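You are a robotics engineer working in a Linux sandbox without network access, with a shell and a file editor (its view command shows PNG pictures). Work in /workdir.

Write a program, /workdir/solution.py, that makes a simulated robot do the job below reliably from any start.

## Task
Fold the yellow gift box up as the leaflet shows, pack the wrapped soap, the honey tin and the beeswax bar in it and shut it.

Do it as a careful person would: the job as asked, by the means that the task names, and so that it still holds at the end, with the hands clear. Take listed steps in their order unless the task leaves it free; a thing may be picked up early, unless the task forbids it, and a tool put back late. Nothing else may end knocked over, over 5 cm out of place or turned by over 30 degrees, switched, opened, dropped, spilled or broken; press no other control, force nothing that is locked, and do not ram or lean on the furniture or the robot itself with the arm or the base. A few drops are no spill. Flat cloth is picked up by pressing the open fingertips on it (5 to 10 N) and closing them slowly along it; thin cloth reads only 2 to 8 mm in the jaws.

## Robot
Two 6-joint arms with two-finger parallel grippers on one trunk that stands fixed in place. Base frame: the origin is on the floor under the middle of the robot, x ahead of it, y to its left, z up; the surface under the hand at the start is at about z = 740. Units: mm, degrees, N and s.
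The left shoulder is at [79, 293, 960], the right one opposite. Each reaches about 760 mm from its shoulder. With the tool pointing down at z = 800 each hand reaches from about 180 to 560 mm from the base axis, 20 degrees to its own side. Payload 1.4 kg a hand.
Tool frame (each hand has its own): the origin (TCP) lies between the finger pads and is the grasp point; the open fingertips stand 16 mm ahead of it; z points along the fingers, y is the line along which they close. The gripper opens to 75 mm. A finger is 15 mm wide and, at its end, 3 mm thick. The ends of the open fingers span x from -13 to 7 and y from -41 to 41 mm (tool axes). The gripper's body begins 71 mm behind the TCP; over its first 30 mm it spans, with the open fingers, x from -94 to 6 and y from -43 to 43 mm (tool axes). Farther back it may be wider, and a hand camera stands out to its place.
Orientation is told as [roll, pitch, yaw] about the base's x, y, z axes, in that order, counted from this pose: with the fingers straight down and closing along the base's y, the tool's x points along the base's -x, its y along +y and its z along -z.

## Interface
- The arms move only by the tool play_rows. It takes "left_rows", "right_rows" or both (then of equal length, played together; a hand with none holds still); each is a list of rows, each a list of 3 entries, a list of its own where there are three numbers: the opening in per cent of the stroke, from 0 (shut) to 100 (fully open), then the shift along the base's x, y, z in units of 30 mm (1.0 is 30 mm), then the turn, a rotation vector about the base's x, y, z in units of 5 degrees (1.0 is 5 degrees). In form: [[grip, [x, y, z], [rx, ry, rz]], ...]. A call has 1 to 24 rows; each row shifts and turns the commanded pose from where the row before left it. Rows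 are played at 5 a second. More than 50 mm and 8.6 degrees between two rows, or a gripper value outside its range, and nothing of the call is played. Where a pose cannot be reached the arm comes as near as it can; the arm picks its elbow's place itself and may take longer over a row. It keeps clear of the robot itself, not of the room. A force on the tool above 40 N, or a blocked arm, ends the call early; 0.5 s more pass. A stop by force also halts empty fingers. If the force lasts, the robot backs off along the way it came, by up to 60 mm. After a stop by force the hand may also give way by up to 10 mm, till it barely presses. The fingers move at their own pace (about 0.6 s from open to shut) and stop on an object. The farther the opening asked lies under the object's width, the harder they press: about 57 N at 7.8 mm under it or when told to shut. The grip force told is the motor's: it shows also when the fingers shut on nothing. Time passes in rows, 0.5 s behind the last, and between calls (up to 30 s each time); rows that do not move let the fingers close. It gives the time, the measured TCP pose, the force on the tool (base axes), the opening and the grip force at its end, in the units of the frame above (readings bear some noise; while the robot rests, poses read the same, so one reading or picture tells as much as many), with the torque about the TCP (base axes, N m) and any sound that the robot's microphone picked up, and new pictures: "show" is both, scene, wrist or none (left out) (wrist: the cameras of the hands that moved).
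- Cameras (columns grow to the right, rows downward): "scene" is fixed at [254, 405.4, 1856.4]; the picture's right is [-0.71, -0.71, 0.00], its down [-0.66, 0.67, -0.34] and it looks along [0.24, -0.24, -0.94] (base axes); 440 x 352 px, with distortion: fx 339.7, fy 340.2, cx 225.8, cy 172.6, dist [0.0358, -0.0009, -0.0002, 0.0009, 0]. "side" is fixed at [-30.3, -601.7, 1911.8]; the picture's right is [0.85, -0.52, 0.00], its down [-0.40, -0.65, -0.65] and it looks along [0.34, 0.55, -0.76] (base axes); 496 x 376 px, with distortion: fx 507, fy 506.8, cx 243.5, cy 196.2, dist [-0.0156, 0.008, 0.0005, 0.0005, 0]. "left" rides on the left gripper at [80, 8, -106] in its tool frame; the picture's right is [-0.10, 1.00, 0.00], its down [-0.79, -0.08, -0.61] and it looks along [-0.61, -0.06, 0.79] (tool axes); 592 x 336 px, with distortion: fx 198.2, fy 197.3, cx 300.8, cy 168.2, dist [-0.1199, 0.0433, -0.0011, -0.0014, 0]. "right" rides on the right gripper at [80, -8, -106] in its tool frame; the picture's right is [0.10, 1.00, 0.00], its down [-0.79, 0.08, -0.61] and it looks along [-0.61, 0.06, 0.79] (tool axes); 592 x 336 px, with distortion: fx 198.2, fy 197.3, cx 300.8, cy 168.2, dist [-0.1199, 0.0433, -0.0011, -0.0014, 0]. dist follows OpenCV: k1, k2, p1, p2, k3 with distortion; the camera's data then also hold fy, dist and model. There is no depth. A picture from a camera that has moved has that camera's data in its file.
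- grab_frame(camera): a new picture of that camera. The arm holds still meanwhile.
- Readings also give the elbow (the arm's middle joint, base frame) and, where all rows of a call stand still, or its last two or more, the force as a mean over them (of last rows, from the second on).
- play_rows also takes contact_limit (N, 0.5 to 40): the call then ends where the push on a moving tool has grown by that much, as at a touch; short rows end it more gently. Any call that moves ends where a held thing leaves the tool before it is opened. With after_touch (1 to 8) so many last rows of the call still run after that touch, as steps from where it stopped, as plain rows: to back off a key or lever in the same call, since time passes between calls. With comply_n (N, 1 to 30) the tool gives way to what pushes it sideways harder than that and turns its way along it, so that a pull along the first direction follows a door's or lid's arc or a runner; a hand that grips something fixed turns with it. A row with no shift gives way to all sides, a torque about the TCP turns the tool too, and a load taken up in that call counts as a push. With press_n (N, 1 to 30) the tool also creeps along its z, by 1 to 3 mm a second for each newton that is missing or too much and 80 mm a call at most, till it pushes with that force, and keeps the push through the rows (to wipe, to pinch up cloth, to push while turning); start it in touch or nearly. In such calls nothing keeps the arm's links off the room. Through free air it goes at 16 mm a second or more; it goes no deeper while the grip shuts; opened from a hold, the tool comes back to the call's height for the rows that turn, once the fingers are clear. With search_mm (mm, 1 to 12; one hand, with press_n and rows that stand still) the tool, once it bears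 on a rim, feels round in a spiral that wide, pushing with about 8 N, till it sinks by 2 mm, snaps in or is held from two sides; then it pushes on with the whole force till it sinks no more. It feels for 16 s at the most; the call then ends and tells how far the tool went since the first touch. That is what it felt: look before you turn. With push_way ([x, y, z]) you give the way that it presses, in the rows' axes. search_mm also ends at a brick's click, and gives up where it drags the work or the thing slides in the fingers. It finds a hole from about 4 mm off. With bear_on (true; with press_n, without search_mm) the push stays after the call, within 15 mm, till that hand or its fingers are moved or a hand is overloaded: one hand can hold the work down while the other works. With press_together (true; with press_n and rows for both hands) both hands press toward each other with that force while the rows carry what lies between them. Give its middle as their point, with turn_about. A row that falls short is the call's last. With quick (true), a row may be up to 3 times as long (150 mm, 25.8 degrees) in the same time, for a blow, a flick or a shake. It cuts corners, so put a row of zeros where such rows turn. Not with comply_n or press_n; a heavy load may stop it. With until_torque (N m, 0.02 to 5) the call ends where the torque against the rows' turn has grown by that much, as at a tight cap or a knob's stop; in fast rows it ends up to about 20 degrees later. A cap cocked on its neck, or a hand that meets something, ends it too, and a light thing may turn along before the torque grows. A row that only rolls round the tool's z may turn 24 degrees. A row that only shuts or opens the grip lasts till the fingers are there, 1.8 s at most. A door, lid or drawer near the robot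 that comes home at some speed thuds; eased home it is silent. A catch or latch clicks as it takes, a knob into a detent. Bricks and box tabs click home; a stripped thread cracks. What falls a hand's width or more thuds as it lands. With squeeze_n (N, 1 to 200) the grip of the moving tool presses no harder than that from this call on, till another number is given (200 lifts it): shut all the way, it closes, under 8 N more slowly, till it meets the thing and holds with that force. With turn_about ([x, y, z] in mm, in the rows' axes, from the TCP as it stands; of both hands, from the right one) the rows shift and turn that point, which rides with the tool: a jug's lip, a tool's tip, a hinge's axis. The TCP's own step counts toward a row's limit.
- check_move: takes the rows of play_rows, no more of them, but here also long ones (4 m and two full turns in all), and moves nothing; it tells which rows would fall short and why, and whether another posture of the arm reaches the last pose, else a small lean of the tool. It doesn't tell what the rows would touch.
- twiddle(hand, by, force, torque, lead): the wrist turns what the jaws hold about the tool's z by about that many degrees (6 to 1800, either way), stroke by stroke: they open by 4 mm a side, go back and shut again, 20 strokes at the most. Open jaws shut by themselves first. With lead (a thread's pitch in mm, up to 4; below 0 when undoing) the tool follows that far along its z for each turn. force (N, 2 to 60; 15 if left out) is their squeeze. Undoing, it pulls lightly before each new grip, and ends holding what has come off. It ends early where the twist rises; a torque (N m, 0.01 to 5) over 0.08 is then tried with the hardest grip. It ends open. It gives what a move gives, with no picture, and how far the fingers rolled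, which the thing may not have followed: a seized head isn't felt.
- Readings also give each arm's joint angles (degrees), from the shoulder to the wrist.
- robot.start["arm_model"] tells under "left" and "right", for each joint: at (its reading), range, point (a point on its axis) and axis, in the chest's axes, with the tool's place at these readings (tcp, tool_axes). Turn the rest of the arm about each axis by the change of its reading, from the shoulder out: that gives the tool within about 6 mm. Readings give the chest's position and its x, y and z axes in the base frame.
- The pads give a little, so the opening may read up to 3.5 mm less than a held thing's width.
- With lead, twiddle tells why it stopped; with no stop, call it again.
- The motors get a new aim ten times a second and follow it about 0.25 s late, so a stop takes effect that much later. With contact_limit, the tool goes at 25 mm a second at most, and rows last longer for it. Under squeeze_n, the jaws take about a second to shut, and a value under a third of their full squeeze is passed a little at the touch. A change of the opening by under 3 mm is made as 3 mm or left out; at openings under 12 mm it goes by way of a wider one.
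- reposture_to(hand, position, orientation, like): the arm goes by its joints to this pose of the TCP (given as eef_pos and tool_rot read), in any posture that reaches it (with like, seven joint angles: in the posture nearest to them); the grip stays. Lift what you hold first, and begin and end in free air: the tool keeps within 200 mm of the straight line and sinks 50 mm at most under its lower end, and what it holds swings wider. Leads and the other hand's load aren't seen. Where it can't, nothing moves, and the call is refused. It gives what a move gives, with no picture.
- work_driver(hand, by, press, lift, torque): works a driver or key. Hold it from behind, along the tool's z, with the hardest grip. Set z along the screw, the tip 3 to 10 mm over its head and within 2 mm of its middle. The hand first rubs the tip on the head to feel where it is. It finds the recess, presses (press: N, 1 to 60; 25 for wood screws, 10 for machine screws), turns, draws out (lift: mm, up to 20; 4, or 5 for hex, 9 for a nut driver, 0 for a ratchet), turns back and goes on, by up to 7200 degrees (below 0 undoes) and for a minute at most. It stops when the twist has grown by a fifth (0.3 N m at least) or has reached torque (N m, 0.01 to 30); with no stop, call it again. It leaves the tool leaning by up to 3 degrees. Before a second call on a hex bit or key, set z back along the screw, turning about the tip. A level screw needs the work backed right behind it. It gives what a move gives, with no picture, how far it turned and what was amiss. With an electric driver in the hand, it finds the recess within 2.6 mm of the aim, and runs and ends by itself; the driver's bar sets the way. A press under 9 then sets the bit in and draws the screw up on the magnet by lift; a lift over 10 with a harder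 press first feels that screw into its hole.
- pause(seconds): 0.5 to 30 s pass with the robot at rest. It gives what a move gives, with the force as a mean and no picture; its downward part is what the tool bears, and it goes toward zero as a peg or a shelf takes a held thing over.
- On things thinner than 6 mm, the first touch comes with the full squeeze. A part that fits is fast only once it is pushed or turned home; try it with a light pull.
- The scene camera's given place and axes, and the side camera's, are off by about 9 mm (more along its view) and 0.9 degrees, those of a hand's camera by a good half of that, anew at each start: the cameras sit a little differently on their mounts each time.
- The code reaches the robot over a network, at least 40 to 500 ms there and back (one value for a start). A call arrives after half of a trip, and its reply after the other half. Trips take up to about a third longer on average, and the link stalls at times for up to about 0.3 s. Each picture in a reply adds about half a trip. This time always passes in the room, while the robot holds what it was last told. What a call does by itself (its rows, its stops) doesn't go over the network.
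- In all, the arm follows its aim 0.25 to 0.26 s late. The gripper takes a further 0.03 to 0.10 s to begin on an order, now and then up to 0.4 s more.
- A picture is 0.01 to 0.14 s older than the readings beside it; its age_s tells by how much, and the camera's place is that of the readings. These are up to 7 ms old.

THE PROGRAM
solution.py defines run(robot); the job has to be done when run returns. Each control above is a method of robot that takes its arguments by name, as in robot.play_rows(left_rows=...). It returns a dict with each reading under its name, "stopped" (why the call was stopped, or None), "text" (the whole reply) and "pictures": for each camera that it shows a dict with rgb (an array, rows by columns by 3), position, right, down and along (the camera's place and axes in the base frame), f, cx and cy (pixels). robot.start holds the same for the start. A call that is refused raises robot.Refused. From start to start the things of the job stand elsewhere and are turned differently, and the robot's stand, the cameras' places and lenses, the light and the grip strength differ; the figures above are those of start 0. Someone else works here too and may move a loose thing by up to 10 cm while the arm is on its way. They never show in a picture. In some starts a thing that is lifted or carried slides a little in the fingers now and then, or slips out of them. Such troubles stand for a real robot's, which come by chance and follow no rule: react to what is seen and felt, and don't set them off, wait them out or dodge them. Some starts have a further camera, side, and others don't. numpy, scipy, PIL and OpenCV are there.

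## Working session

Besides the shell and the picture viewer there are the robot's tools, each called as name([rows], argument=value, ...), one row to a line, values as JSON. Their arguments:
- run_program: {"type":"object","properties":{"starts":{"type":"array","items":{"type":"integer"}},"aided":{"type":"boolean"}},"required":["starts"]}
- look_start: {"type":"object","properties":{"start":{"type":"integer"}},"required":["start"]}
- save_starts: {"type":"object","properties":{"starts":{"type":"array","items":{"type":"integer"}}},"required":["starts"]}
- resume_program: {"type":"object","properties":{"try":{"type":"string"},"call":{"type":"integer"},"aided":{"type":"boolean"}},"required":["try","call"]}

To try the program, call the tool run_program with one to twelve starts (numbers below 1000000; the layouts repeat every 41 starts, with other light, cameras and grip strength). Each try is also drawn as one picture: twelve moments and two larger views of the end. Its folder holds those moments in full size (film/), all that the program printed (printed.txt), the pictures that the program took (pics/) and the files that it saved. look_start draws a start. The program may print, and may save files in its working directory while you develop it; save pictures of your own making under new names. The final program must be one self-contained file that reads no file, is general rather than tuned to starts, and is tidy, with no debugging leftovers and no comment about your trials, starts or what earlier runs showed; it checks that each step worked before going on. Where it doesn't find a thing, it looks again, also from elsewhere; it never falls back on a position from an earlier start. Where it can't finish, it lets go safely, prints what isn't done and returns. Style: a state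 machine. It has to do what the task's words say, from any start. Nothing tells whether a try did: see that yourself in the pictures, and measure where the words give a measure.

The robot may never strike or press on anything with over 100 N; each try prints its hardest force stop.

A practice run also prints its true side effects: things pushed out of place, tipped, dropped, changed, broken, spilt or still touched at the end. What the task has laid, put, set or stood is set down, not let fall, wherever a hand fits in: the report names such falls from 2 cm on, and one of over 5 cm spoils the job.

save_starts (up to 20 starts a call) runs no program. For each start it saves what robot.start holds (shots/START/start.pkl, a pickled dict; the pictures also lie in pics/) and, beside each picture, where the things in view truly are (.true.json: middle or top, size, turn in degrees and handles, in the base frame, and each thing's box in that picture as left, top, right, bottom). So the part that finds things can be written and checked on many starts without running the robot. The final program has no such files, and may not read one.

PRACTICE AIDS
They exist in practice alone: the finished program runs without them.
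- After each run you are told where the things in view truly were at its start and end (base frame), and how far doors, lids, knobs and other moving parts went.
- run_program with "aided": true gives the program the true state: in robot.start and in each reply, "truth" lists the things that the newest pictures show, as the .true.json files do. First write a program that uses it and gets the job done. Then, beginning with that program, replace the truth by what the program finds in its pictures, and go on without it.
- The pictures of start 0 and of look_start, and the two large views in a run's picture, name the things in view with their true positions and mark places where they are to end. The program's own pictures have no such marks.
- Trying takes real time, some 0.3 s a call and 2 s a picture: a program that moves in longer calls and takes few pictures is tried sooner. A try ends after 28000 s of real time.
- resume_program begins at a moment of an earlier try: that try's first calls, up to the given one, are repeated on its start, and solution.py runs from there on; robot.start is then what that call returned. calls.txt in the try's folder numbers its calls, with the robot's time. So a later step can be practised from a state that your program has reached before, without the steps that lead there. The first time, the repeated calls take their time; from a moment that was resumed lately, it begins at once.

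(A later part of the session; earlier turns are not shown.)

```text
truly, parts that move: yellow gift box front wall turns from 90 (shut) to 0 (open) degrees: 0 at the start, 0 to 135.5 on the way, 74.9 at the end; yellow gift box right front ear turns from 90 (shut) to 0 (open) degrees: -0 at the start, -2.1 to 138.4 on the way, 80.6 at the end; yellow gift box left front ear turns from 90 (shut) to 0 (open) degrees: -0 at the start, -2.1 to 139.1 on the way, 79.6 at the end; yellow gift box right outer wall turns from 90 (shut) to 0 (open) degrees: -0 at the start, -0 to 90.2 on the way, 52.2 at the end; yellow gift box right wall top turns from 90 (shut) to 0 (open) degrees: 0 at the start, -0.1 to 64.8 on the way, 35.6 at the end; yellow gift box left outer wall turns from 90 (shut) to 0 (open) degrees: -0 at the start, -0 to 67.5 on the way, 28.4 at the end; yellow gift box right inner wall turns from 90 (shut) to 0 (open) degrees: 0 at the start, -0.1 to 116.3 on the way, 68.5 at the end; yellow gift box back wall turns from 90 (shut) to 0 (open) degrees: -0 at the start, -0.9 to 88.7 on the way, 61.5 at the end
Trouble in rolling a side wall in: the tab did not click
Trouble in recovering: the box does not look as expected
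Trouble in rolling a side wall in: the box does not look as expected
Trouble in recovering: the box does not look as expected
Trouble in rolling a side wall in: the box does not look as expected
Trouble in recovering: the box does not look as expected
Trouble in rolling a side wall in: the box does not look as expected
stopped: too many troubles
t 448 in ROLL_WALL -1

start 39: the program ran to its end; ended at 199 s after 108 calls; force stops 0; side effects: gift box front is still touched; picture: runs/058_start39/film.png
truly, at the start (base frame, mm): yellow gift box middle [471.0, 218.0, 741.0], turned -102.0 degrees; wrapped soap middle [655.0, -211.0, 756.0], turned 155.0 degrees; yellow gift box inside top [475.0, 217.0, 743.0], turned -102.0 degrees; honey tin middle [723.0, -47.0, 757.0], turned 158.0 degrees; beeswax bar middle [689.0, -130.0, 756.0], turned 162.0 degrees; yellow gift box right front ear middle [365.0, 130.0, 741.0], turned to -0.0 degrees (shut 90.0, open 0.0); yellow gift box front wall middle [385.0, 236.0, 741.0], turned to -0.0 degrees (shut 90.0, open 0.0); yellow gift box right outer wall middle [446.0, 95.0, 741.0], turned to -0.0 degrees (shut 90.0, open 0.0); yellow gift box right wall top middle [438.0, 56.0, 741.0], turned to 0.0 degrees (shut 90.0, open 0.0); yellow gift box left front ear middle [409.0, 341.0, 741.0], turned to -0.0 degrees (shut 90.0, open 0.0); yellow gift box right inner wall middle [430.0, 18.0, 741.0], turned to 0.0 degrees (shut 90.0, open 0.0); yellow gift box right back ear middle [534.0, 95.0, 741.0], turned to 0.0 degrees (shut 90.0, open 0.0); yellow gift box back wall middle [558.0, 200.0, 741.0], turned to -0.0 degrees (shut 90.0, open 0.0); yellow gift box left outer wall middle [497.0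, 340.0, 741.0], turned to -0.0 degrees (shut 90.0, open 0.0); yellow gift box left wall top middle [505.0, 379.0, 741.0], turned to 0.0 degrees (shut 90.0, open 0.0); yellow gift box left back ear middle [578.0, 306.0, 741.0], turned to 0.0 degrees (shut 90.0, open 0.0)
truly, at the end (base frame, mm): yellow gift box middle [466.0, 218.0, 742.0], turned -102.0 degrees; wrapped soap middle [655.0, -211.0, 756.0], turned 155.0 degrees; yellow gift box inside top [470.0, 218.0, 743.0], turned -102.0 degrees; honey tin middle [723.0, -47.0, 757.0], turned 158.0 degrees; beeswax bar middle [689.0, -130.0, 756.0], turned 162.0 degrees; yellow gift box front wall middle [380.0, 236.0, 741.0], turned to 0.0 degrees (shut 90.0, open 0.0); yellow gift box left front ear middle [403.0, 341.0, 742.0], turned to 0.0 degrees (shut 90.0, open 0.0); yellow gift box left outer wall middle [491.0, 341.0, 742.0], turned to 0.0 degrees (shut 90.0, open 0.0); yellow gift box right front ear middle [360.0, 130.0, 742.0], turned to 0.1 degrees (shut 90.0, open 0.0); yellow gift box left wall top middle [499.0, 380.0, 742.0], turned to 0.0 degrees (shut 90.0, open 0.0); yellow gift box back wall middle [552.0, 201.0, 742.0], turned to -0.1 degrees (shut 90.0, open 0.0); yellow gift box left back ear middle [572.0, 307.0, 742.0], turned to 0.0 degrees (shut 90.0, open 0.0); yellow gift box right outer wall middle [441.0, 96.0, 742.0], turned to 0.0 degrees (shut 90.0, open 0.0); yellow gift box left inner wall middle [507.0, 418.0, 742.0], turned to -0.0 degrees (shut 90.0, open 0.0); yellow gift box right wall top middle [433.0, 57.0, 742.0], turned to -0.0 degrees (shut 90.0, open 0.0); yellow gift box right back ear middle [529.0, 95.0, 742.0], turned to 0.0 degrees (shut 90.0, open 0.0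)
truly, parts that move: yellow gift box right front ear turns from 90 (shut) to 0 (open) degrees: -0 at the start, -0 to 0.1 on the way, 0.1 at the end; yellow gift box front wall turns from 90 (shut) to 0 (open) degrees: -0 at the start, -0 to 0.1 on the way, 0 at the end; yellow gift box right outer wall turns from 90 (shut) to 0 (open) degrees: -0 at the start, -0 to -0 on the way, 0 at the end; yellow gift box right wall top turns from 90 (shut) to 0 (open) degrees: 0 at the start, 0 to 0 on the way, -0 at the end; yellow gift box left front ear turns from 90 (shut) to 0 (open) degrees: -0 at the start, -0 to -0 on the way, 0 at the end; yellow gift box right inner wall turns from 90 (shut) to 0 (open) degrees: 0 at the start, 0 to 0 on the way, 0 at the end; yellow gift box right back ear turns from 90 (shut) to 0 (open) degrees: 0 at the start, 0 to 0 on the way, 0 at the end; yellow gift box back wall turns from 90 (shut) to 0 (open) degrees: -0 at the start, -0.1 to -0 on the way, -0.1 at the end
Trouble in creasing the front wall: the left fingers are 55.5 mm apart, not 60 to 75.0
Trouble in withdrawing: the left hand cannot reach that far
Trouble in creasing the front wall: the left fingers are 56.8 mm apart, not 60 to 75.0
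Trouble in withdrawing: the left hand cannot reach that far
Trouble in creasing the front wall: the left fingers are 55.5 mm apart, not 60 to 75.0
Trouble in withdrawing: the left hand cannot reach that far
Trouble in creasing the front wall: the left fingers are 57.8 mm apart, not 60 to 75.0
stopped: too many troubles
t 199 in CREASE_FRONT

start 3: the program ran to its end; ended at 183 s after 113 calls; force stops 0; side effects: none; picture: runs/058_start3/film.png
truly, at the start (base frame, mm): yellow gift box middle [480.0, 241.0, 741.0], turned -132.0 degrees; wrapped soap middle [699.0, -164.0, 756.0], turned -101.0 degrees; yellow gift box inside top [483.0, 239.0, 743.0], turned -132.0 degrees; honey tin middle [523.0, -138.0, 757.0], turned -98.0 degrees; beeswax bar middle [612.0, -151.0, 756.0], turned -94.0 degrees; yellow gift box right outer wall middle [397.0, 148.0, 741.0], turned to -0.0 degrees (shut 90.0, open 0.0); yellow gift box right front ear middle [344.0, 219.0, 741.0], turned to -0.0 degrees (shut 90.0, open 0.0); yellow gift box right wall top middle [370.0, 119.0, 741.0], turned to 0.0 degrees (shut 90.0, open 0.0); yellow gift box right inner wall middle [344.0, 90.0, 741.0], turned to 0.0 degrees (shut 90.0, open 0.0); yellow gift box right back ear middle [473.0, 103.0, 741.0], turned to 0.0 degrees (shut 90.0, open 0.0); yellow gift box front wall middle [415.0, 300.0, 741.0], turned to 0.0 degrees (shut 90.0, open 0.0); yellow gift box back wall middle [546.0, 183.0, 741.0], turned to -0.0 degrees (shut 90.0, open 0.0); yellow gift box right lid wing middle [540.0, 48.0, 741.0], turned to 0.0 degrees (shut 90.0, open 0.0); yellow gift box left front ear middle [487.0, 379.0, 741.0], turned to -0.0 degrees (shut 90.0, open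 0.0); yellow gift box lid middle [610.0, 125.0, 741.0], turned to -0.0 degrees (shut 90.0, open 0.0); yellow gift box left outer wall middle [563.0, 335.0, 741.0], turned to -0.0 degrees (shut 90.0, open 0.0)
truly, at the end (base frame, mm): yellow gift box middle [452.0, 265.0, 742.0], turned -130.0 degrees; wrapped soap middle [699.0, -164.0, 756.0], turned -101.0 degrees; yellow gift box inside top [455.0, 263.0, 743.0], turned -130.0 degrees; honey tin middle [523.0, -138.0, 757.0], turned -98.0 degrees; beeswax bar middle [612.0, -151.0, 756.0], turned -94.0 degrees; yellow gift box back wall middle [519.0, 208.0, 742.0], turned to -0.0 degrees (shut 90.0, open 0.0); yellow gift box right back ear middle [449.0, 127.0, 742.0], turned to 0.1 degrees (shut 90.0, open 0.0); yellow gift box right outer wall middle [372.0, 169.0, 742.0], turned to 0.3 degrees (shut 90.0, open 0.0); yellow gift box front wall middle [385.0, 321.0, 748.0], turned to 10.2 degrees (shut 90.0, open 0.0); yellow gift box left front ear middle [456.0, 403.0, 748.0], turned to 0.1 degrees (shut 90.0, open 0.0); yellow gift box right wall top middle [346.0, 139.0, 742.0], turned to -0.0 degrees (shut 90.0, open 0.0); yellow gift box right front ear middle [317.0, 238.0, 748.0], turned to 0.1 degrees (shut 90.0, open 0.0); yellow gift box lid middle [585.0, 153.0, 742.0], turned to 0.1 degrees (shut 90.0, open 0.0); yellow gift box left back ear middle [588.0, 292.0, 742.0], turned to 0.1 degrees (shut 90.0, open 0.0); yellow gift box right lid wing middle [518.0, 74.0, 742.0], turned to 0.0 degrees (shut 90.0, open 0.0); yellow gift box left outer wall middle [533.0, 361.0, 742.0], turned to 0.3 degrees (shut 90.0, open 0.0)
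truly, parts that move: yellow gift box right outer wall turns from 90 (shut) to 0 (open) degrees: -0 at the start, -0 to 0.5 on the way, 0.3 at the end; yellow gift box right front ear turns from 90 (shut) to 0 (open) degrees: -0 at the start, -0 to 0.1 on the way, 0.1 at the end; yellow gift box right wall top turns from 90 (shut) to 0 (open) degrees: 0 at the start, 0 to 0 on the way, -0 at the end; yellow gift box right inner wall turns from 90 (shut) to 0 (open) degrees: 0 at the start, 0 to 0 on the way, -0 at the end; yellow gift box right back ear turns from 90 (shut) to 0 (open) degrees: 0 at the start, 0 to 0.1 on the way, 0.1 at the end; yellow gift box front wall turns from 90 (shut) to 0 (open) degrees: 0 at the start, 0 to 32.4 on the way, 10.2 at the end; yellow gift box back wall turns from 90 (shut) to 0 (open) degrees: -0 at the start, -0.4 to -0 on the way, -0 at the end; yellow gift box right lid wing turns from 90 (shut) to 0 (open) degrees: 0 at the start, 0 to 0 on the way, 0 at the end
Trouble in raising the front wall: a move was cut short: stopped in row 11 (right hand): the arm was blocked; the commanded pose is now the measured one
Trouble in raising the front wall: a move was cut short: stopped in row 11 (right hand): the arm was blocked; the commanded pose is now the measured one
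Trouble in raising the front wall: a move was cut short: stopped in row 11 (right hand): the arm was blocked; the commanded pose is now the measured one
Trouble in raising the front wall: a move was cut short: stopped in row 11 (right hand): the arm was blocked; the commanded pose is now the measured one
stopped: too many troubles
t 183 in RAISE_FRONT

start 26: the program ran to its end; ended at 196 s after 104 calls; force stops 0; side effects: none; picture: runs/058_start26/film.png
truly, at the start (base frame, mm): yellow gift box middle [479.0, 261.0, 741.0], turned -120.0 degrees; wrapped soap middle [532.0, -159.0, 756.0], turned 106.0 degrees; yellow gift box inside top [483.0, 259.0, 743.0], turned -120.0 degrees; honey tin middle [701.0, -102.0, 757.0], turned 109.0 degrees; beeswax bar middle [615.0, -131.0, 756.0], turned 113.0 degrees; yellow gift box right front ear middle [351.0, 211.0, 741.0], turned to -0.0 degrees (shut 90.0, open 0.0); yellow gift box right wall top middle [397.0, 118.0, 741.0], turned to 0.0 degrees (shut 90.0, open 0.0); yellow gift box right inner wall middle [378.0, 84.0, 741.0], turned to 0.0 degrees (shut 90.0, open 0.0); yellow gift box right outer wall middle [417.0, 153.0, 741.0], turned to -0.0 degrees (shut 90.0, open 0.0); yellow gift box front wall middle [403.0, 305.0, 741.0], turned to 0.0 degrees (shut 90.0, open 0.0); yellow gift box right back ear middle [501.0, 125.0, 741.0], turned to 0.0 degrees (shut 90.0, open 0.0); goods board middle [615.0, -131.0, 744.0], turned 109.0 degrees; yellow gift box back wall middle [556.0, 217.0, 741.0], turned to -0.0 degrees (shut 90.0, open 0.0); yellow gift box left front ear middle [458.0, 398.0, 741.0], turned to -0.0 degrees (shut 90.0, open 0.0); yellow gift box right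 lid wing middle [578.0, 85.0, 741.0], turned to 0.0 degrees (shut 90.0, open 0.0); yellow gift box left outer wall middle [542.0, 370.0, 741.0], turned to -0.0 degrees (shut 90.0, open 0.0)
truly, at the end (base frame, mm): yellow gift box middle [478.0, 262.0, 741.0], turned -120.0 degrees; wrapped soap middle [532.0, -159.0, 756.0], turned 106.0 degrees; yellow gift box inside top [481.0, 260.0, 743.0], turned -120.0 degrees; honey tin middle [701.0, -102.0, 757.0], turned 109.0 degrees; beeswax bar middle [615.0, -131.0, 756.0], turned 113.0 degrees; yellow gift box back wall middle [554.0, 218.0, 742.0], turned to 0.0 degrees (shut 90.0, open 0.0); yellow gift box right back ear middle [499.0, 125.0, 742.0], turned to 0.0 degrees (shut 90.0, open 0.0); yellow gift box right outer wall middle [415.0, 154.0, 742.0], turned to 0.0 degrees (shut 90.0, open 0.0); yellow gift box front wall middle [402.0, 305.0, 749.0], turned to 11.2 degrees (shut 90.0, open 0.0); yellow gift box left front ear middle [457.0, 398.0, 748.0], turned to 0.0 degrees (shut 90.0, open 0.0); yellow gift box right wall top middle [395.0, 119.0, 742.0], turned to -0.0 degrees (shut 90.0, open 0.0); yellow gift box right front ear middle [350.0, 211.0, 748.0], turned to 0.0 degrees (shut 90.0, open 0.0); yellow gift box lid middle [629.0, 175.0, 741.0], turned to -0.0 degrees (shut 90.0, open 0.0); yellow gift box left back ear middle [607.0, 312.0, 742.0], turned to 0.0 degrees (shut 90.0, open 0.0); yellow gift box right lid wing middle [576.0, 85.0, 742.0], turned to 0.0 degrees (shut 90.0, open 0.0); yellow gift box left outer wall middle [540.0, 370.0, 742.0], turned to 0.0 degrees (shut 90.0, open 0.0)
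truly, parts that move: yellow gift box right front ear turns from 90 (shut) to 0 (open) degrees: -0 at the start, -0 to -0 on the way, 0 at the end; yellow gift box right wall top turns from 90 (shut) to 0 (open) degrees: 0 at the start, 0 to 0 on the way, -0 at the end; yellow gift box right inner wall turns from 90 (shut) to 0 (open) degrees: 0 at the start, 0 to 0 on the way, -0 at the end; yellow gift box right outer wall turns from 90 (shut) to 0 (open) degrees: -0 at the start, -0 to -0 on the way, 0 at the end; yellow gift box front wall turns from 90 (shut) to 0 (open) degrees: 0 at the start, 0 to 33.2 on the way, 11.2 at the end; yellow gift box right back ear turns from 90 (shut) to 0 (open) degrees: 0 at the start, 0 to 0 on the way, 0 at the end; yellow gift box back wall turns from 90 (shut) to 0 (open) degrees: -0 at the start, -0.1 to -0 on the way, 0 at the end; yellow gift box left front ear turns from 90 (shut) to 0 (open) degrees: -0 at the start, -0 to -0 on the way, 0 at the end
Trouble in raising the front wall: a move was cut short: stopped in row 11 (right hand): the arm was blocked; the commanded pose is now the measured one
Trouble in raising the front wall: a move was cut short: stopped in row 11 (right hand): the arm was blocked; the commanded pose is now the measured one
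Trouble in raising the front wall: a move was cut short: stopped in row 11 (right hand): the arm was blocked; the commanded pose is now the measured one
Trouble in raising the front wall: a move was cut short: stopped in row 11 (right hand): the arm was blocked; the commanded pose is now the measured one
stopped: too many troubles
t 196 in RAISE_FRONT

start 11: the program ran to its end; ended at 222 s after 137 calls; force stops 0; side effects: none; picture: runs/058_start11/film.png
truly, at the start (base frame, mm): yellow gift box middle [312.0, 239.0, 741.0], turned -88.0 degrees; wrapped soap middle [469.0, -2.0, 756.0], turned -10.0 degrees; yellow gift box inside top [316.0, 239.0, 743.0], turned -88.0 degrees; honey tin middle [447.0, -179.0, 757.0], turned -7.0 degrees; beeswax bar middle [458.0, -90.0, 756.0], turned -3.0 degrees; goods board middle [458.0, -90.0, 744.0], turned -7.0 degrees; yellow gift box right inner wall middle [321.0, 36.0, 741.0], turned to 0.0 degrees (shut 90.0, open 0.0); yellow gift box back wall middle [401.0, 243.0, 741.0], turned to -0.0 degrees (shut 90.0, open 0.0); yellow gift box front wall middle [225.0, 236.0, 741.0], turned to -0.0 degrees (shut 90.0, open 0.0); yellow gift box right wall top middle [320.0, 75.0, 741.0], turned to 0.0 degrees (shut 90.0, open 0.0); yellow gift box right outer wall middle [318.0, 114.0, 741.0], turned to -0.0 degrees (shut 90.0, open 0.0); yellow gift box right back ear middle [403.0, 135.0, 741.0], turned to 0.0 degrees (shut 90.0, open 0.0); yellow gift box right front ear middle [231.0, 128.0, 741.0], turned to -0.0 degrees (shut 90.0, open 0.0); yellow gift box left outer wall middle [307.0, 364.0, 741.0], turned to -0.0 degrees (shut 90.0, open 0.0); yellow gift box left back ear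 middle [394.0, 351.0, 741.0], turned to 0.0 degrees (shut 90.0, open 0.0); yellow gift box left front ear middle [221.0, 343.0, 741.0], turned to -0.0 degrees (shut 90.0, open 0.0)
truly, at the end (base frame, mm): yellow gift box middle [336.0, 346.0, 742.0], turned -112.0 degrees; wrapped soap middle [469.0, -2.0, 756.0], turned -10.0 degrees; yellow gift box inside top [340.0, 344.0, 743.0], turned -112.0 degrees; honey tin middle [447.0, -179.0, 757.0], turned -7.0 degrees; beeswax bar middle [458.0, -90.0, 756.0], turned -3.0 degrees; yellow gift box back wall middle [418.0, 313.0, 741.0], turned to -0.0 degrees (shut 90.0, open 0.0); yellow gift box right back ear middle [377.0, 214.0, 742.0], turned to 0.1 degrees (shut 90.0, open 0.0); yellow gift box right outer wall middle [290.0, 229.0, 742.0], turned to 0.0 degrees (shut 90.0, open 0.0); yellow gift box front wall middle [257.0, 377.0, 755.0], turned to 21.2 degrees (shut 90.0, open 0.0); yellow gift box left front ear middle [297.0, 477.0, 754.0], turned to 0.1 degrees (shut 90.0, open 0.0); yellow gift box right wall top middle [276.0, 192.0, 742.0], turned to -0.0 degrees (shut 90.0, open 0.0); yellow gift box right front ear middle [218.0, 276.0, 754.0], turned to 0.3 degrees (shut 90.0, open 0.0); yellow gift box lid middle [498.0, 282.0, 742.0], turned to 0.1 degrees (shut 90.0, open 0.0); yellow gift box left back ear middle [456.0, 414.0, 742.0], turned to 0.1 degrees (shut 90.0, open 0.0); yellow gift box right lid wing middle [459.0, 185.0, 742.0], turned to 0.0 degrees (shut 90.0, open 0.0); yellow gift box left outer wall middle [382.0, 462.0, 742.0], turned to 0.0 degrees (shut 90.0, open 0.0)
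truly, parts that move: yellow gift box right inner wall turns from 90 (shut) to 0 (open) degrees: 0 at the start, 0 to 0 on the way, 0 at the end; yellow gift box back wall turns from 90 (shut) to 0 (open) degrees: -0 at the start, -0.2 to -0 on the way, -0 at the end; yellow gift box front wall turns from 90 (shut) to 0 (open) degrees: -0 at the start, -0 to 50.6 on the way, 21.2 at the end; yellow gift box right wall top turns from 90 (shut) to 0 (open) degrees: 0 at the start, 0 to 0.1 on the way, -0 at the end; yellow gift box right outer wall turns from 90 (shut) to 0 (open) degrees: -0 at the start, -0 to -0 on the way, 0 at the end; yellow gift box right back ear turns from 90 (shut) to 0 (open) degrees: 0 at the start, 0 to 0.1 on the way, 0.1 at the end; yellow gift box right front ear turns from 90 (shut) to 0 (open) degrees: -0 at the start, -0 to 0.3 on the way, 0.3 at the end; yellow gift box left outer wall turns from 90 (shut) to 0 (open) degrees: -0 at the start, -0 to 0.1 on the way, 0 at the end
Trouble in creasing the front wall: the left fingers are 55.3 mm apart, not 60 to 75.0
Trouble in withdrawing: the left hand cannot reach that far
Trouble in raising the front wall: a move was cut short: stopped in row 11 (right hand): the arm was blocked; the commanded pose is now the measured one
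Trouble in raising the front wall: a move was cut short: stopped in row 11 (right hand): the arm was blocked; the commanded pose is now the measured one
Trouble in raising the front wall: a move was cut short: stopped in row 11 (right hand): the arm was blocked; the commanded pose is now the measured one
stopped: too many troubles
t 222 in RAISE_FRONT

start 16: the program ran to its end; ended at 726 s after 484 calls; force stops 0; side effects: gift box lid is still touched; picture: runs/058_start16/film.png
truly, at the start (base frame, mm): yellow gift box middle [362.0, 196.0, 741.0], turned -96.0 degrees; wrapped soap middle [534.0, -36.0, 756.0], turned -5.0 degrees; yellow gift box inside top [366.0, 195.0, 743.0], turned -96.0 degrees; honey tin middle [529.0, -214.0, 757.0], turned -2.0 degrees; beeswax bar middle [531.0, -124.0, 756.0], turned 2.0 degrees; yellow gift box front wall middle [274.0, 205.0, 741.0], turned to 0.0 degrees (shut 90.0, open 0.0); yellow gift box left outer wall middle [374.0, 320.0, 741.0], turned to -0.0 degrees (shut 90.0, open 0.0); yellow gift box back wall middle [449.0, 187.0, 741.0], turned to -0.0 degrees (shut 90.0, open 0.0); yellow gift box left front ear middle [287.0, 312.0, 741.0], turned to -0.0 degrees (shut 90.0, open 0.0); yellow gift box left back ear middle [459.0, 294.0, 741.0], turned to 0.0 degrees (shut 90.0, open 0.0); yellow gift box left wall top middle [378.0, 360.0, 741.0], turned to 0.0 degrees (shut 90.0, open 0.0); yellow gift box right outer wall middle [349.0, 71.0, 741.0], turned to -0.0 degrees (shut 90.0, open 0.0); yellow gift box right front ear middle [265.0, 97.0, 741.0], turned to -0.0 degrees (shut 90.0, open 0.0); yellow gift box right back ear middle [437.0, 80.0, 741.0], turned to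 0.0 degrees (shut 90.0, open 0.0); yellow gift box left inner wall middle [382.0, 399.0, 741.0], turned to 0.0 degrees (shut 90.0, open 0.0); yellow gift box lid middle [535.0, 178.0, 741.0], turned to -0.0 degrees (shut 90.0, open 0.0)
truly, at the end (base frame, mm): yellow gift box middle [530.0, 152.0, 741.0], turned -31.0 degrees; wrapped soap middle [548.0, 136.0, 751.0], turned 58.0 degrees; honey tin middle [549.0, 146.0, 769.0], turned 37.0 degrees; beeswax bar middle [503.0, 169.0, 751.0], turned 60.0 degrees; yellow gift box front wall middle [504.0, 107.0, 778.0], turned to 89.3 degrees (shut 90.0, open 0.0); yellow gift box tuck flap middle [505.0, 110.0, 778.0], turned to 88.5 degrees (shut 90.0, open 0.0); yellow gift box lid middle [530.0, 152.0, 813.0], turned to 91.1 degrees (shut 90.0, open 0.0); yellow gift box left wall top middle [457.0, 195.0, 815.0], turned to 81.3 degrees (shut 90.0, open 0.0); yellow gift box left lid wing middle [467.0, 192.0, 786.0], turned to 94.0 degrees (shut 90.0, open 0.0); yellow gift box left inner wall middle [460.0, 194.0, 780.0], turned to 98.1 degrees (shut 90.0, open 0.0); yellow gift box left outer wall middle [454.0, 197.0, 778.0], turned to 89.7 degrees (shut 90.0, open 0.0); yellow gift box back wall middle [556.0, 196.0, 778.0], turned to 91.0 degrees (shut 90.0, open 0.0); yellow gift box right front ear middle [589.0, 83.0, 777.0], turned to 89.5 degrees (shut 90.0, open 0.0); yellow gift box right wall top middle [603.0, 108.0, 815.0], turned to 75.1 degrees (shut 90.0, open 0.0); yellow gift box right inner wall middle [600.0, 110.0, 781.0], turned to 104.2 degrees (shut 90.0, open 0.0); yellow gift box right outer wall middle [606.0, 107.0, 778.0], turned to 89.8 degrees (shut 90.0, open 0.0)
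truly, parts that move: yellow gift box front wall turns from 90 (shut) to 0 (open) degrees: 0 at the start, 0 to 144.2 on the way, 89.3 at the end; yellow gift box left outer wall turns from 90 (shut) to 0 (open) degrees: -0 at the start, -0 to 90.3 on the way, 89.7 at the end; yellow gift box back wall turns from 90 (shut) to 0 (open) degrees: -0 at the start, -0.8 to 91.1 on the way, 91 at the end; yellow gift box left front ear turns from 90 (shut) to 0 (open) degrees: -0 at the start, -20.7 to 139.7 on the way, 89.5 at the end; yellow gift box left back ear turns from 90 (shut) to 0 (open) degrees: 0 at the start, 0 to 127.3 on the way, 89.6 at the end; yellow gift box left wall top turns from 90 (shut) to 0 (open) degrees: 0 at the start, 0 to 99.2 on the way, 81.3 at the end; yellow gift box right outer wall turns from 90 (shut) to 0 (open) degrees: -0 at the start, -0 to 90.3 on the way, 89.8 at the end; yellow gift box right front ear turns from 90 (shut) to 0 (open) degrees: -0 at the start, -20.7 to 137.5 on the way, 89.5 at the end
Trouble in raising the front wall: a move was cut short: stopped in row 10 (right hand): the arm was blocked; the commanded pose is now the measured one
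Trouble in raising the front wall: a move was cut short: stopped in row 10 (right hand): the arm was blocked; the commanded pose is now the measured one
Trouble in raising the front wall: a move was cut short: stopped in row 10 (right hand): the arm was blocked; the commanded pose is now the measured one
Trouble in shutting the lid: a move was cut short: stopped in row 2 (left hand): the arm was blocked (hand on something outside); the commanded pose is now the measured one
stopped: too many troubles
t 726 in SHUT_LID

start 8: the program ran to its end; ended at 644 s after 437 calls; force stops 0; side effects: none; picture: runs/058_start8/film.png
truly, at the start (base frame, mm): yellow gift box middle [428.0, 118.0, 741.0], turned -105.0 degrees; wrapped soap middle [498.0, -267.0, 756.0], turned -80.0 degrees; yellow gift box inside top [432.0, 117.0, 743.0], turned -105.0 degrees; honey tin middle [325.0, -307.0, 757.0], turned -77.0 degrees; beeswax bar middle [413.0, -287.0, 756.0], turned -73.0 degrees; yellow gift box right front ear middle [317.0, 36.0, 741.0], turned to -0.0 degrees (shut 90.0, open 0.0); goods board middle [413.0, -287.0, 744.0], turned -77.0 degrees; yellow gift box front wall middle [343.0, 140.0, 741.0], turned to 0.0 degrees (shut 90.0, open 0.0); yellow gift box right inner wall middle [377.0, -79.0, 741.0], turned to 0.0 degrees (shut 90.0, open 0.0); yellow gift box right outer wall middle [396.0, -3.0, 741.0], turned to -0.0 degrees (shut 90.0, open 0.0); yellow gift box right wall top middle [386.0, -41.0, 741.0], turned to 0.0 degrees (shut 90.0, open 0.0); yellow gift box left front ear middle [372.0, 244.0, 741.0], turned to -0.0 degrees (shut 90.0, open 0.0); yellow gift box right back ear middle [485.0, -8.0, 741.0], turned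 to 0.0 degrees (shut 90.0, open 0.0); yellow gift box back wall middle [513.0, 96.0, 741.0], turned to -0.0 degrees (shut 90.0, open 0.0); yellow gift box left outer wall middle [460.0, 239.0, 741.0], turned to -0.0 degrees (shut 90.0, open 0.0); yellow gift box right lid wing middle [570.0, -26.0, 741.0], turned to 0.0 degrees (shut 90.0, open 0.0)
truly, at the end (base frame, mm): yellow gift box inside top [522.0, 89.0, 743.0], turned -41.0 degrees; goods board middle [413.0, -287.0, 744.0], turned -77.0 degrees
truly, parts that move: yellow gift box right front ear turns from 90 (shut) to 0 (open) degrees: -0 at the start, -19.8 to 139.6 on the way, 89.5 at the end; yellow gift box front wall turns from 90 (shut) to 0 (open) degrees: 0 at the start, 0 to 143.9 on the way, 89.3 at the end; yellow gift box right inner wall turns from 90 (shut) to 0 (open) degrees: 0 at the start, -0.3 to 111.3 on the way, 101.1 at the end; yellow gift box right outer wall turns from 90 (shut) to 0 (open) degrees: -0 at the start, -0 to 90.3 on the way, 89.7 at the end; yellow gift box right wall top turns from 90 (shut) to 0 (open) degrees: 0 at the start, -0.4 to 87.8 on the way, 78.2 at the end; yellow gift box left front ear turns from 90 (shut) to 0 (open) degrees: -0 at the start, -19.8 to 138.3 on the way, 89.5 at the end; yellow gift box right back ear turns from 90 (shut) to 0 (open) degrees: 0 at the start, 0 to 126 on the way, 89.5 at the end; yellow gift box back wall turns from 90 (shut) to 0 (open) degrees: -0 at the start, -0.9 to 91.1 on the way, 91 at the end
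Trouble in packing: the right hand has stopped 13 mm short
The box is folded, packed and shut.
t 644 in DONE

start 13: the program ran to its end; ended at 211 s after 126 calls; force stops 2, the hardest at 40 N; side effects: none; picture: runs/058_start13/film.png
truly, at the start (base frame, mm): yellow gift box middle [467.0, 259.0, 741.0], turned -141.0 degrees; wrapped soap middle [402.0, -113.0, 756.0], turned -17.0 degrees; yellow gift box inside top [469.0, 256.0, 743.0], turned -141.0 degrees; honey tin middle [358.0, -286.0, 757.0], turned -14.0 degrees; beeswax bar middle [380.0, -199.0, 756.0], turned -10.0 degrees; yellow gift box right inner wall middle [308.0, 131.0, 741.0], turned to 0.0 degrees (shut 90.0, open 0.0); yellow gift box right wall top middle [339.0, 155.0, 741.0], turned to 0.0 degrees (shut 90.0, open 0.0); yellow gift box right outer wall middle [370.0, 180.0, 741.0], turned to -0.0 degrees (shut 90.0, open 0.0); goods board middle [380.0, -199.0, 744.0], turned -14.0 degrees; yellow gift box right back ear middle [438.0, 124.0, 741.0], turned to 0.0 degrees (shut 90.0, open 0.0); yellow gift box right front ear middle [329.0, 259.0, 741.0], turned to -0.0 degrees (shut 90.0, open 0.0); yellow gift box right lid wing middle [495.0, 59.0, 741.0], turned to 0.0 degrees (shut 90.0, open 0.0); yellow gift box back wall middle [522.0, 191.0, 741.0], turned to -0.0 degrees (shut 90.0, open 0.0); yellow gift box front wall middle [412.0, 327.0, 741.0], turned to 0.0 degrees (shut 90.0, open 0.0); yellow gift box lid middle [577.0, 124.0, 741.0], turned to -0.0 degrees (shut 90.0, open 0.0); yellow gift box tuck flap middle [629.0, 59.0, 741.0], turned to -0.0 degrees (shut 90.0, open 0.0)
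truly, at the end (base frame, mm): yellow gift box middle [453.0, 264.0, 741.0], turned -139.0 degrees; wrapped soap middle [402.0, -113.0, 756.0], turned -17.0 degrees; yellow gift box inside top [456.0, 261.0, 743.0], turned -139.0 degrees; honey tin middle [358.0, -286.0, 757.0], turned -14.0 degrees; beeswax bar middle [380.0, -199.0, 756.0], turned -10.0 degrees; yellow gift box back wall middle [511.0, 197.0, 741.0], turned to -0.0 degrees (shut 90.0, open 0.0); yellow gift box right back ear middle [429.0, 128.0, 742.0], turned to 0.0 degrees (shut 90.0, open 0.0); yellow gift box right outer wall middle [359.0, 181.0, 742.0], turned to 0.3 degrees (shut 90.0, open 0.0); yellow gift box front wall middle [397.0, 328.0, 754.0], turned to 19.6 degrees (shut 90.0, open 0.0); yellow gift box left front ear middle [479.0, 398.0, 753.0], turned to 0.0 degrees (shut 90.0, open 0.0); yellow gift box right wall top middle [329.0, 155.0, 742.0], turned to -0.0 degrees (shut 90.0, open 0.0); yellow gift box right front ear middle [316.0, 256.0, 753.0], turned to 0.1 degrees (shut 90.0, open 0.0); yellow gift box lid middle [568.0, 132.0, 742.0], turned to 0.0 degrees (shut 90.0, open 0.0); yellow gift box left back ear middle [591.0, 269.0, 742.0], turned to 0.0 degrees (shut 90.0, open 0.0); yellow gift box right lid wing middle [489.0, 65.0, 742.0], turned to 0.0 degrees (shut 90.0, open 0.0); yellow gift box left outer wall middle [547.0, 346.0, 742.0], turned to 0.3 degrees (shut 90.0, open 0.0)
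truly, parts that move: yellow gift box right inner wall turns from 90 (shut) to 0 (open) degrees: 0 at the start, 0 to 0 on the way, -0 at the end; yellow gift box right wall top turns from 90 (shut) to 0 (open) degrees: 0 at the start, 0 to 0 on the way, -0 at the end; yellow gift box right outer wall turns from 90 (shut) to 0 (open) degrees: -0 at the start, -0 to 2.5 on the way, 0.3 at the end; yellow gift box right back ear turns from 90 (shut) to 0 (open) degrees: 0 at the start, 0 to 0 on the way, 0 at the end; yellow gift box right front ear turns from 90 (shut) to 0 (open) degrees: -0 at the start, -0 to 0.1 on the way, 0.1 at the end; yellow gift box right lid wing turns from 90 (shut) to 0 (open) degrees: 0 at the start, 0 to 0 on the way, 0 at the end; yellow gift box back wall turns from 90 (shut) to 0 (open) degrees: -0 at the start, -0.7 to -0 on the way, -0 at the end; yellow gift box front wall turns from 90 (shut) to 0 (open) degrees: 0 at the start, 0 to 42.4 on the way, 19.6 at the end
Trouble in creasing the front wall: a move was cut short: stopped in row 1 (left hand): the force on the tool passed its limit at 40 N (the readings are from after the stop); the commanded pose is now the measured one
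Trouble in withdrawing: the left hand cannot reach that far
Trouble in creasing the front wall: a move was cut short: stopped in row 2 (left hand): the force on the tool passed its limit at 40 N (the readings are from after the stop); the commanded pose is now the measured one
Trouble in withdrawing: the left hand cannot reach that far
Trouble in raising the front wall: a move was cut short: stopped in row 11 (right hand): the arm was blocked; the commanded pose is now the measured one
Trouble in raising the front wall: a move was cut short: stopped in row 11 (right hand): the arm was blocked; the commanded pose is now the measured one
stopped: too many troubles
t 211 in RAISE_FRONT

start 25: the program ran to its end; ended at 525 s after 336 calls; force stops 0; side effects: none; picture: runs/058_start25/film.png
truly, at the start (base frame, mm): yellow gift box middle [464.0, 156.0, 741.0], turned -58.0 degrees; wrapped soap middle [450.0, -255.0, 756.0], turned 81.0 degrees; yellow gift box inside top [468.0, 158.0, 743.0], turned -58.0 degrees; honey tin middle [627.0, -274.0, 757.0], turned 84.0 degrees; beeswax bar middle [538.0, -264.0, 756.0], turned 88.0 degrees; yellow gift box front wall middle [390.0, 109.0, 741.0], turned to 0.0 degrees (shut 90.0, open 0.0); yellow gift box left front ear middle [334.0, 201.0, 741.0], turned to -0.0 degrees (shut 90.0, open 0.0); yellow gift box right front ear middle [449.0, 19.0, 741.0], turned to -0.0 degrees (shut 90.0, open 0.0); yellow gift box left outer wall middle [397.0, 261.0, 741.0], turned to -0.0 degrees (shut 90.0, open 0.0); yellow gift box left wall top middle [376.0, 295.0, 741.0], turned to 0.0 degrees (shut 90.0, open 0.0); yellow gift box right outer wall middle [531.0, 50.0, 741.0], turned to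 -0.0 degrees (shut 90.0, open 0.0); yellow gift box left inner wall middle [355.0, 328.0, 741.0], turned to 0.0 degrees (shut 90.0, open 0.0); yellow gift box back wall middle [539.0, 203.0, 741.0], turned to -0.0 degrees (shut 90.0, open 0.0); yellow gift box right wall top middle [552.0, 17.0, 741.0], turned to 0.0 degrees (shut 90.0, open 0.0); yellow gift box left back ear middle [480.0, 293.0, 741.0], turned to 0.0 degrees (shut 90.0, open 0.0); yellow gift box right back ear middle [595.0, 111.0, 741.0], turned to 0.0 degrees (shut 90.0, open 0.0)
truly, at the end (base frame, mm): yellow gift box middle [381.0, -182.0, 783.0], turned -21.0 degrees; wrapped soap middle [450.0, -255.0, 756.0], turned 81.0 degrees; yellow gift box inside top [382.0, -179.0, 781.0], turned -21.0 degrees; honey tin middle [627.0, -274.0, 757.0], turned 84.0 degrees; beeswax bar middle [538.0, -264.0, 756.0], turned 88.0 degrees; yellow gift box tuck flap middle [468.0, 38.0, 742.0], turned to 0.1 degrees (shut 90.0, open 0.0); yellow gift box lid middle [437.0, -39.0, 742.0], turned to -0.1 degrees (shut 90.0, open 0.0); yellow gift box left lid wing middle [340.0, -2.0, 742.0], turned to 0.8 degrees (shut 90.0, open 0.0); yellow gift box left back ear middle [320.0, -87.0, 763.0], turned to 72.2 degrees (shut 90.0, open 0.0); yellow gift box back wall middle [406.0, -119.0, 742.0], turned to 53.7 degrees (shut 90.0, open 0.0); yellow gift box right lid wing middle [534.0, -78.0, 743.0], turned to 3.7 degrees (shut 90.0, open 0.0); yellow gift box left front ear middle [302.0, -141.0, 838.0], turned to 81.5 degrees (shut 90.0, open 0.0); yellow gift box left inner wall middle [229.0, -66.0, 821.0], turned to 0.0 degrees (shut 90.0, open 0.0); yellow gift box left wall top middle [252.0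, -94.0, 808.0], turned to 0.1 degrees (shut 90.0, open 0.0); yellow gift box right inner wall middle [501.0, -161.0, 829.0], turned to 67.8 degrees (shut 90.0, open 0.0); yellow gift box left outer wall middle [277.0, -123.0, 795.0], turned to 33.9 degrees (shut 90.0, open 0.0)
truly, parts that move: yellow gift box front wall turns from 90 (shut) to 0 (open) degrees: 0 at the start, 0 to 135.5 on the way, 74.9 at the end; yellow gift box left front ear turns from 90 (shut) to 0 (open) degrees: -0 at the start, -2 to 141.5 on the way, 81.5 at the end; yellow gift box right front ear turns from 90 (shut) to 0 (open) degrees: -0 at the start, -2 to 144 on the way, 81.8 at the end; yellow gift box left outer wall turns from 90 (shut) to 0 (open) degrees: -0 at the start, -0 to 68.6 on the way, 33.9 at the end; yellow gift box left wall top turns from 90 (shut) to 0 (open) degrees: 0 at the start, 0 to 7.8 on the way, 0.1 at the end; yellow gift box right outer wall turns from 90 (shut) to 0 (open) degrees: -0 at the start, -0 to 90.2 on the way, 49.8 at the end; yellow gift box left inner wall turns from 90 (shut) to 0 (open) degrees: 0 at the start, 0 to 6.7 on the way, 0 at the end; yellow gift box back wall turns from 90 (shut) to 0 (open) degrees: -0 at the start, -0.3 to 88.7 on the way, 53.7 at the end
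Trouble in rolling a side wall in: the tab did not click
Trouble in recovering: the box does not look as expected
Trouble in rolling a side wall in: the box does not look as expected
Trouble in recovering: the box does not look as expected
Trouble in rolling a side wall in: the box does not look as expected
Trouble in recovering: the box does not look as expected
Trouble in rolling a side wall in: the box does not look as expected
stopped: too many troubles
t 525 in ROLL_WALL -1

start 29: the program ran to its end; ended at 616 s after 388 calls; force stops 0; side effects: none; picture: runs/058_start29/film.png
truly, at the start (base frame, mm): yellow gift box middle [372.0, 303.0, 741.0], turned -106.0 degrees; wrapped soap middle [450.0, -169.0, 756.0], turned -124.0 degrees; yellow gift box inside top [376.0, 302.0, 743.0], turned -106.0 degrees; honey tin middle [298.0, -76.0, 757.0], turned -121.0 degrees; beeswax bar middle [375.0, -123.0, 756.0], turned -117.0 degrees; goods board middle [375.0, -123.0, 744.0], turned -121.0 degrees; yellow gift box right inner wall middle [315.0, 107.0, 741.0], turned to 0.0 degrees (shut 90.0, open 0.0); yellow gift box right wall top middle [326.0, 145.0, 741.0], turned to 0.0 degrees (shut 90.0, open 0.0); yellow gift box right front ear middle [259.0, 224.0, 741.0], turned to -0.0 degrees (shut 90.0, open 0.0); yellow gift box right outer wall middle [337.0, 183.0, 741.0], turned to -0.0 degrees (shut 90.0, open 0.0); yellow gift box front wall middle [288.0, 328.0, 741.0], turned to 0.0 degrees (shut 90.0, open 0.0); yellow gift box right back ear middle [425.0, 175.0, 741.0], turned to 0.0 degrees (shut 90.0, open 0.0); yellow gift box back wall middle [457.0, 278.0, 741.0], turned to -0.0 degrees (shut 90.0, open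 0.0); yellow gift box right lid wing middle [509.0, 155.0, 741.0], turned to 0.0 degrees (shut 90.0, open 0.0); yellow gift box left front ear middle [319.0, 431.0, 741.0], turned to -0.0 degrees (shut 90.0, open 0.0); yellow gift box left outer wall middle [407.0, 423.0, 741.0], turned to -0.0 degrees (shut 90.0, open 0.0)
truly, at the end (base frame, mm): yellow gift box middle [470.0, 79.0, 741.0], turned -79.0 degrees; wrapped soap middle [475.0, 58.0, 751.0], turned -167.0 degrees; yellow gift box inside top [474.0, 79.0, 743.0], turned -79.0 degrees; honey tin middle [298.0, -76.0, 757.0], turned -121.0 degrees; beeswax bar middle [468.0, 110.0, 751.0], turned -168.0 degrees; yellow gift box lid middle [531.0, 91.0, 864.0], turned to -9.1 degrees (shut 90.0, open 0.0); yellow gift box tuck flap middle [545.0, 93.0, 945.0], turned to 0.0 degrees (shut 90.0, open 0.0); yellow gift box left wall top middle [454.0, 162.0, 815.0], turned to 81.1 degrees (shut 90.0, open 0.0); yellow gift box right wall top middle [487.0, -5.0, 815.0], turned to 82.0 degrees (shut 90.0, open 0.0); yellow gift box front wall middle [419.0, 68.0, 778.0], turned to 89.2 degrees (shut 90.0, open 0.0); yellow gift box right lid wing middle [549.0, -12.0, 863.0], turned to 3.4 degrees (shut 90.0, open 0.0); yellow gift box left lid wing middle [510.0, 192.0, 863.0], turned to 1.2 degrees (shut 90.0, open 0.0); yellow gift box back wall middle [521.0, 89.0, 778.0], turned to 89.0 degrees (shut 90.0, open 0.0); yellow gift box left inner wall middle [454.0, 158.0, 780.0], turned to 98.3 degrees (shut 90.0, open 0.0); yellow gift box right inner wall middle [486.0, -1.0, 780.0], turned to 97.4 degrees (shut 90.0, open 0.0); yellow gift box left outer wall middle [453.0, 165.0, 778.0], turned to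 89.7 degrees (shut 90.0, open 0.0)
truly, parts that move: yellow gift box right inner wall turns from 90 (shut) to 0 (open) degrees: 0 at the start, -0.1 to 110.9 on the way, 97.4 at the end; yellow gift box right wall top turns from 90 (shut) to 0 (open) degrees: 0 at the start, 0 to 92.4 on the way, 82 at the end; yellow gift box right front ear turns from 90 (shut) to 0 (open) degrees: -0 at the start, -18.2 to 142.9 on the way, 89.5 at the end; yellow gift box right outer wall turns from 90 (shut) to 0 (open) degrees: -0 at the start, -0 to 90.3 on the way, 89.7 at the end; yellow gift box front wall turns from 90 (shut) to 0 (open) degrees: 0 at the start, 0 to 143.3 on the way, 89.2 at the end; yellow gift box right back ear turns from 90 (shut) to 0 (open) degrees: 0 at the start, 0 to 124.9 on the way, 89.5 at the end; yellow gift box back wall turns from 90 (shut) to 0 (open) degrees: -0 at the start, -0.8 to 89.1 on the way, 89 at the end; yellow gift box right lid wing turns from 90 (shut) to 0 (open) degrees: 0 at the start, -3.4 to 19.7 on the way, 3.4 at the end
Trouble in raising the front wall: a move was cut short: stopped in row 11 (right hand): the arm was blocked; the commanded pose is now the measured one
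Trouble in raising the front wall: a move was cut short: stopped in row 11 (right hand): the arm was blocked; the commanded pose is now the measured one
Trouble in rolling a side wall in: the tab did not click
Trouble in packing: the honey tin is not to be seen
stopped: too many troubles
t 615 in PACK honey tin
```

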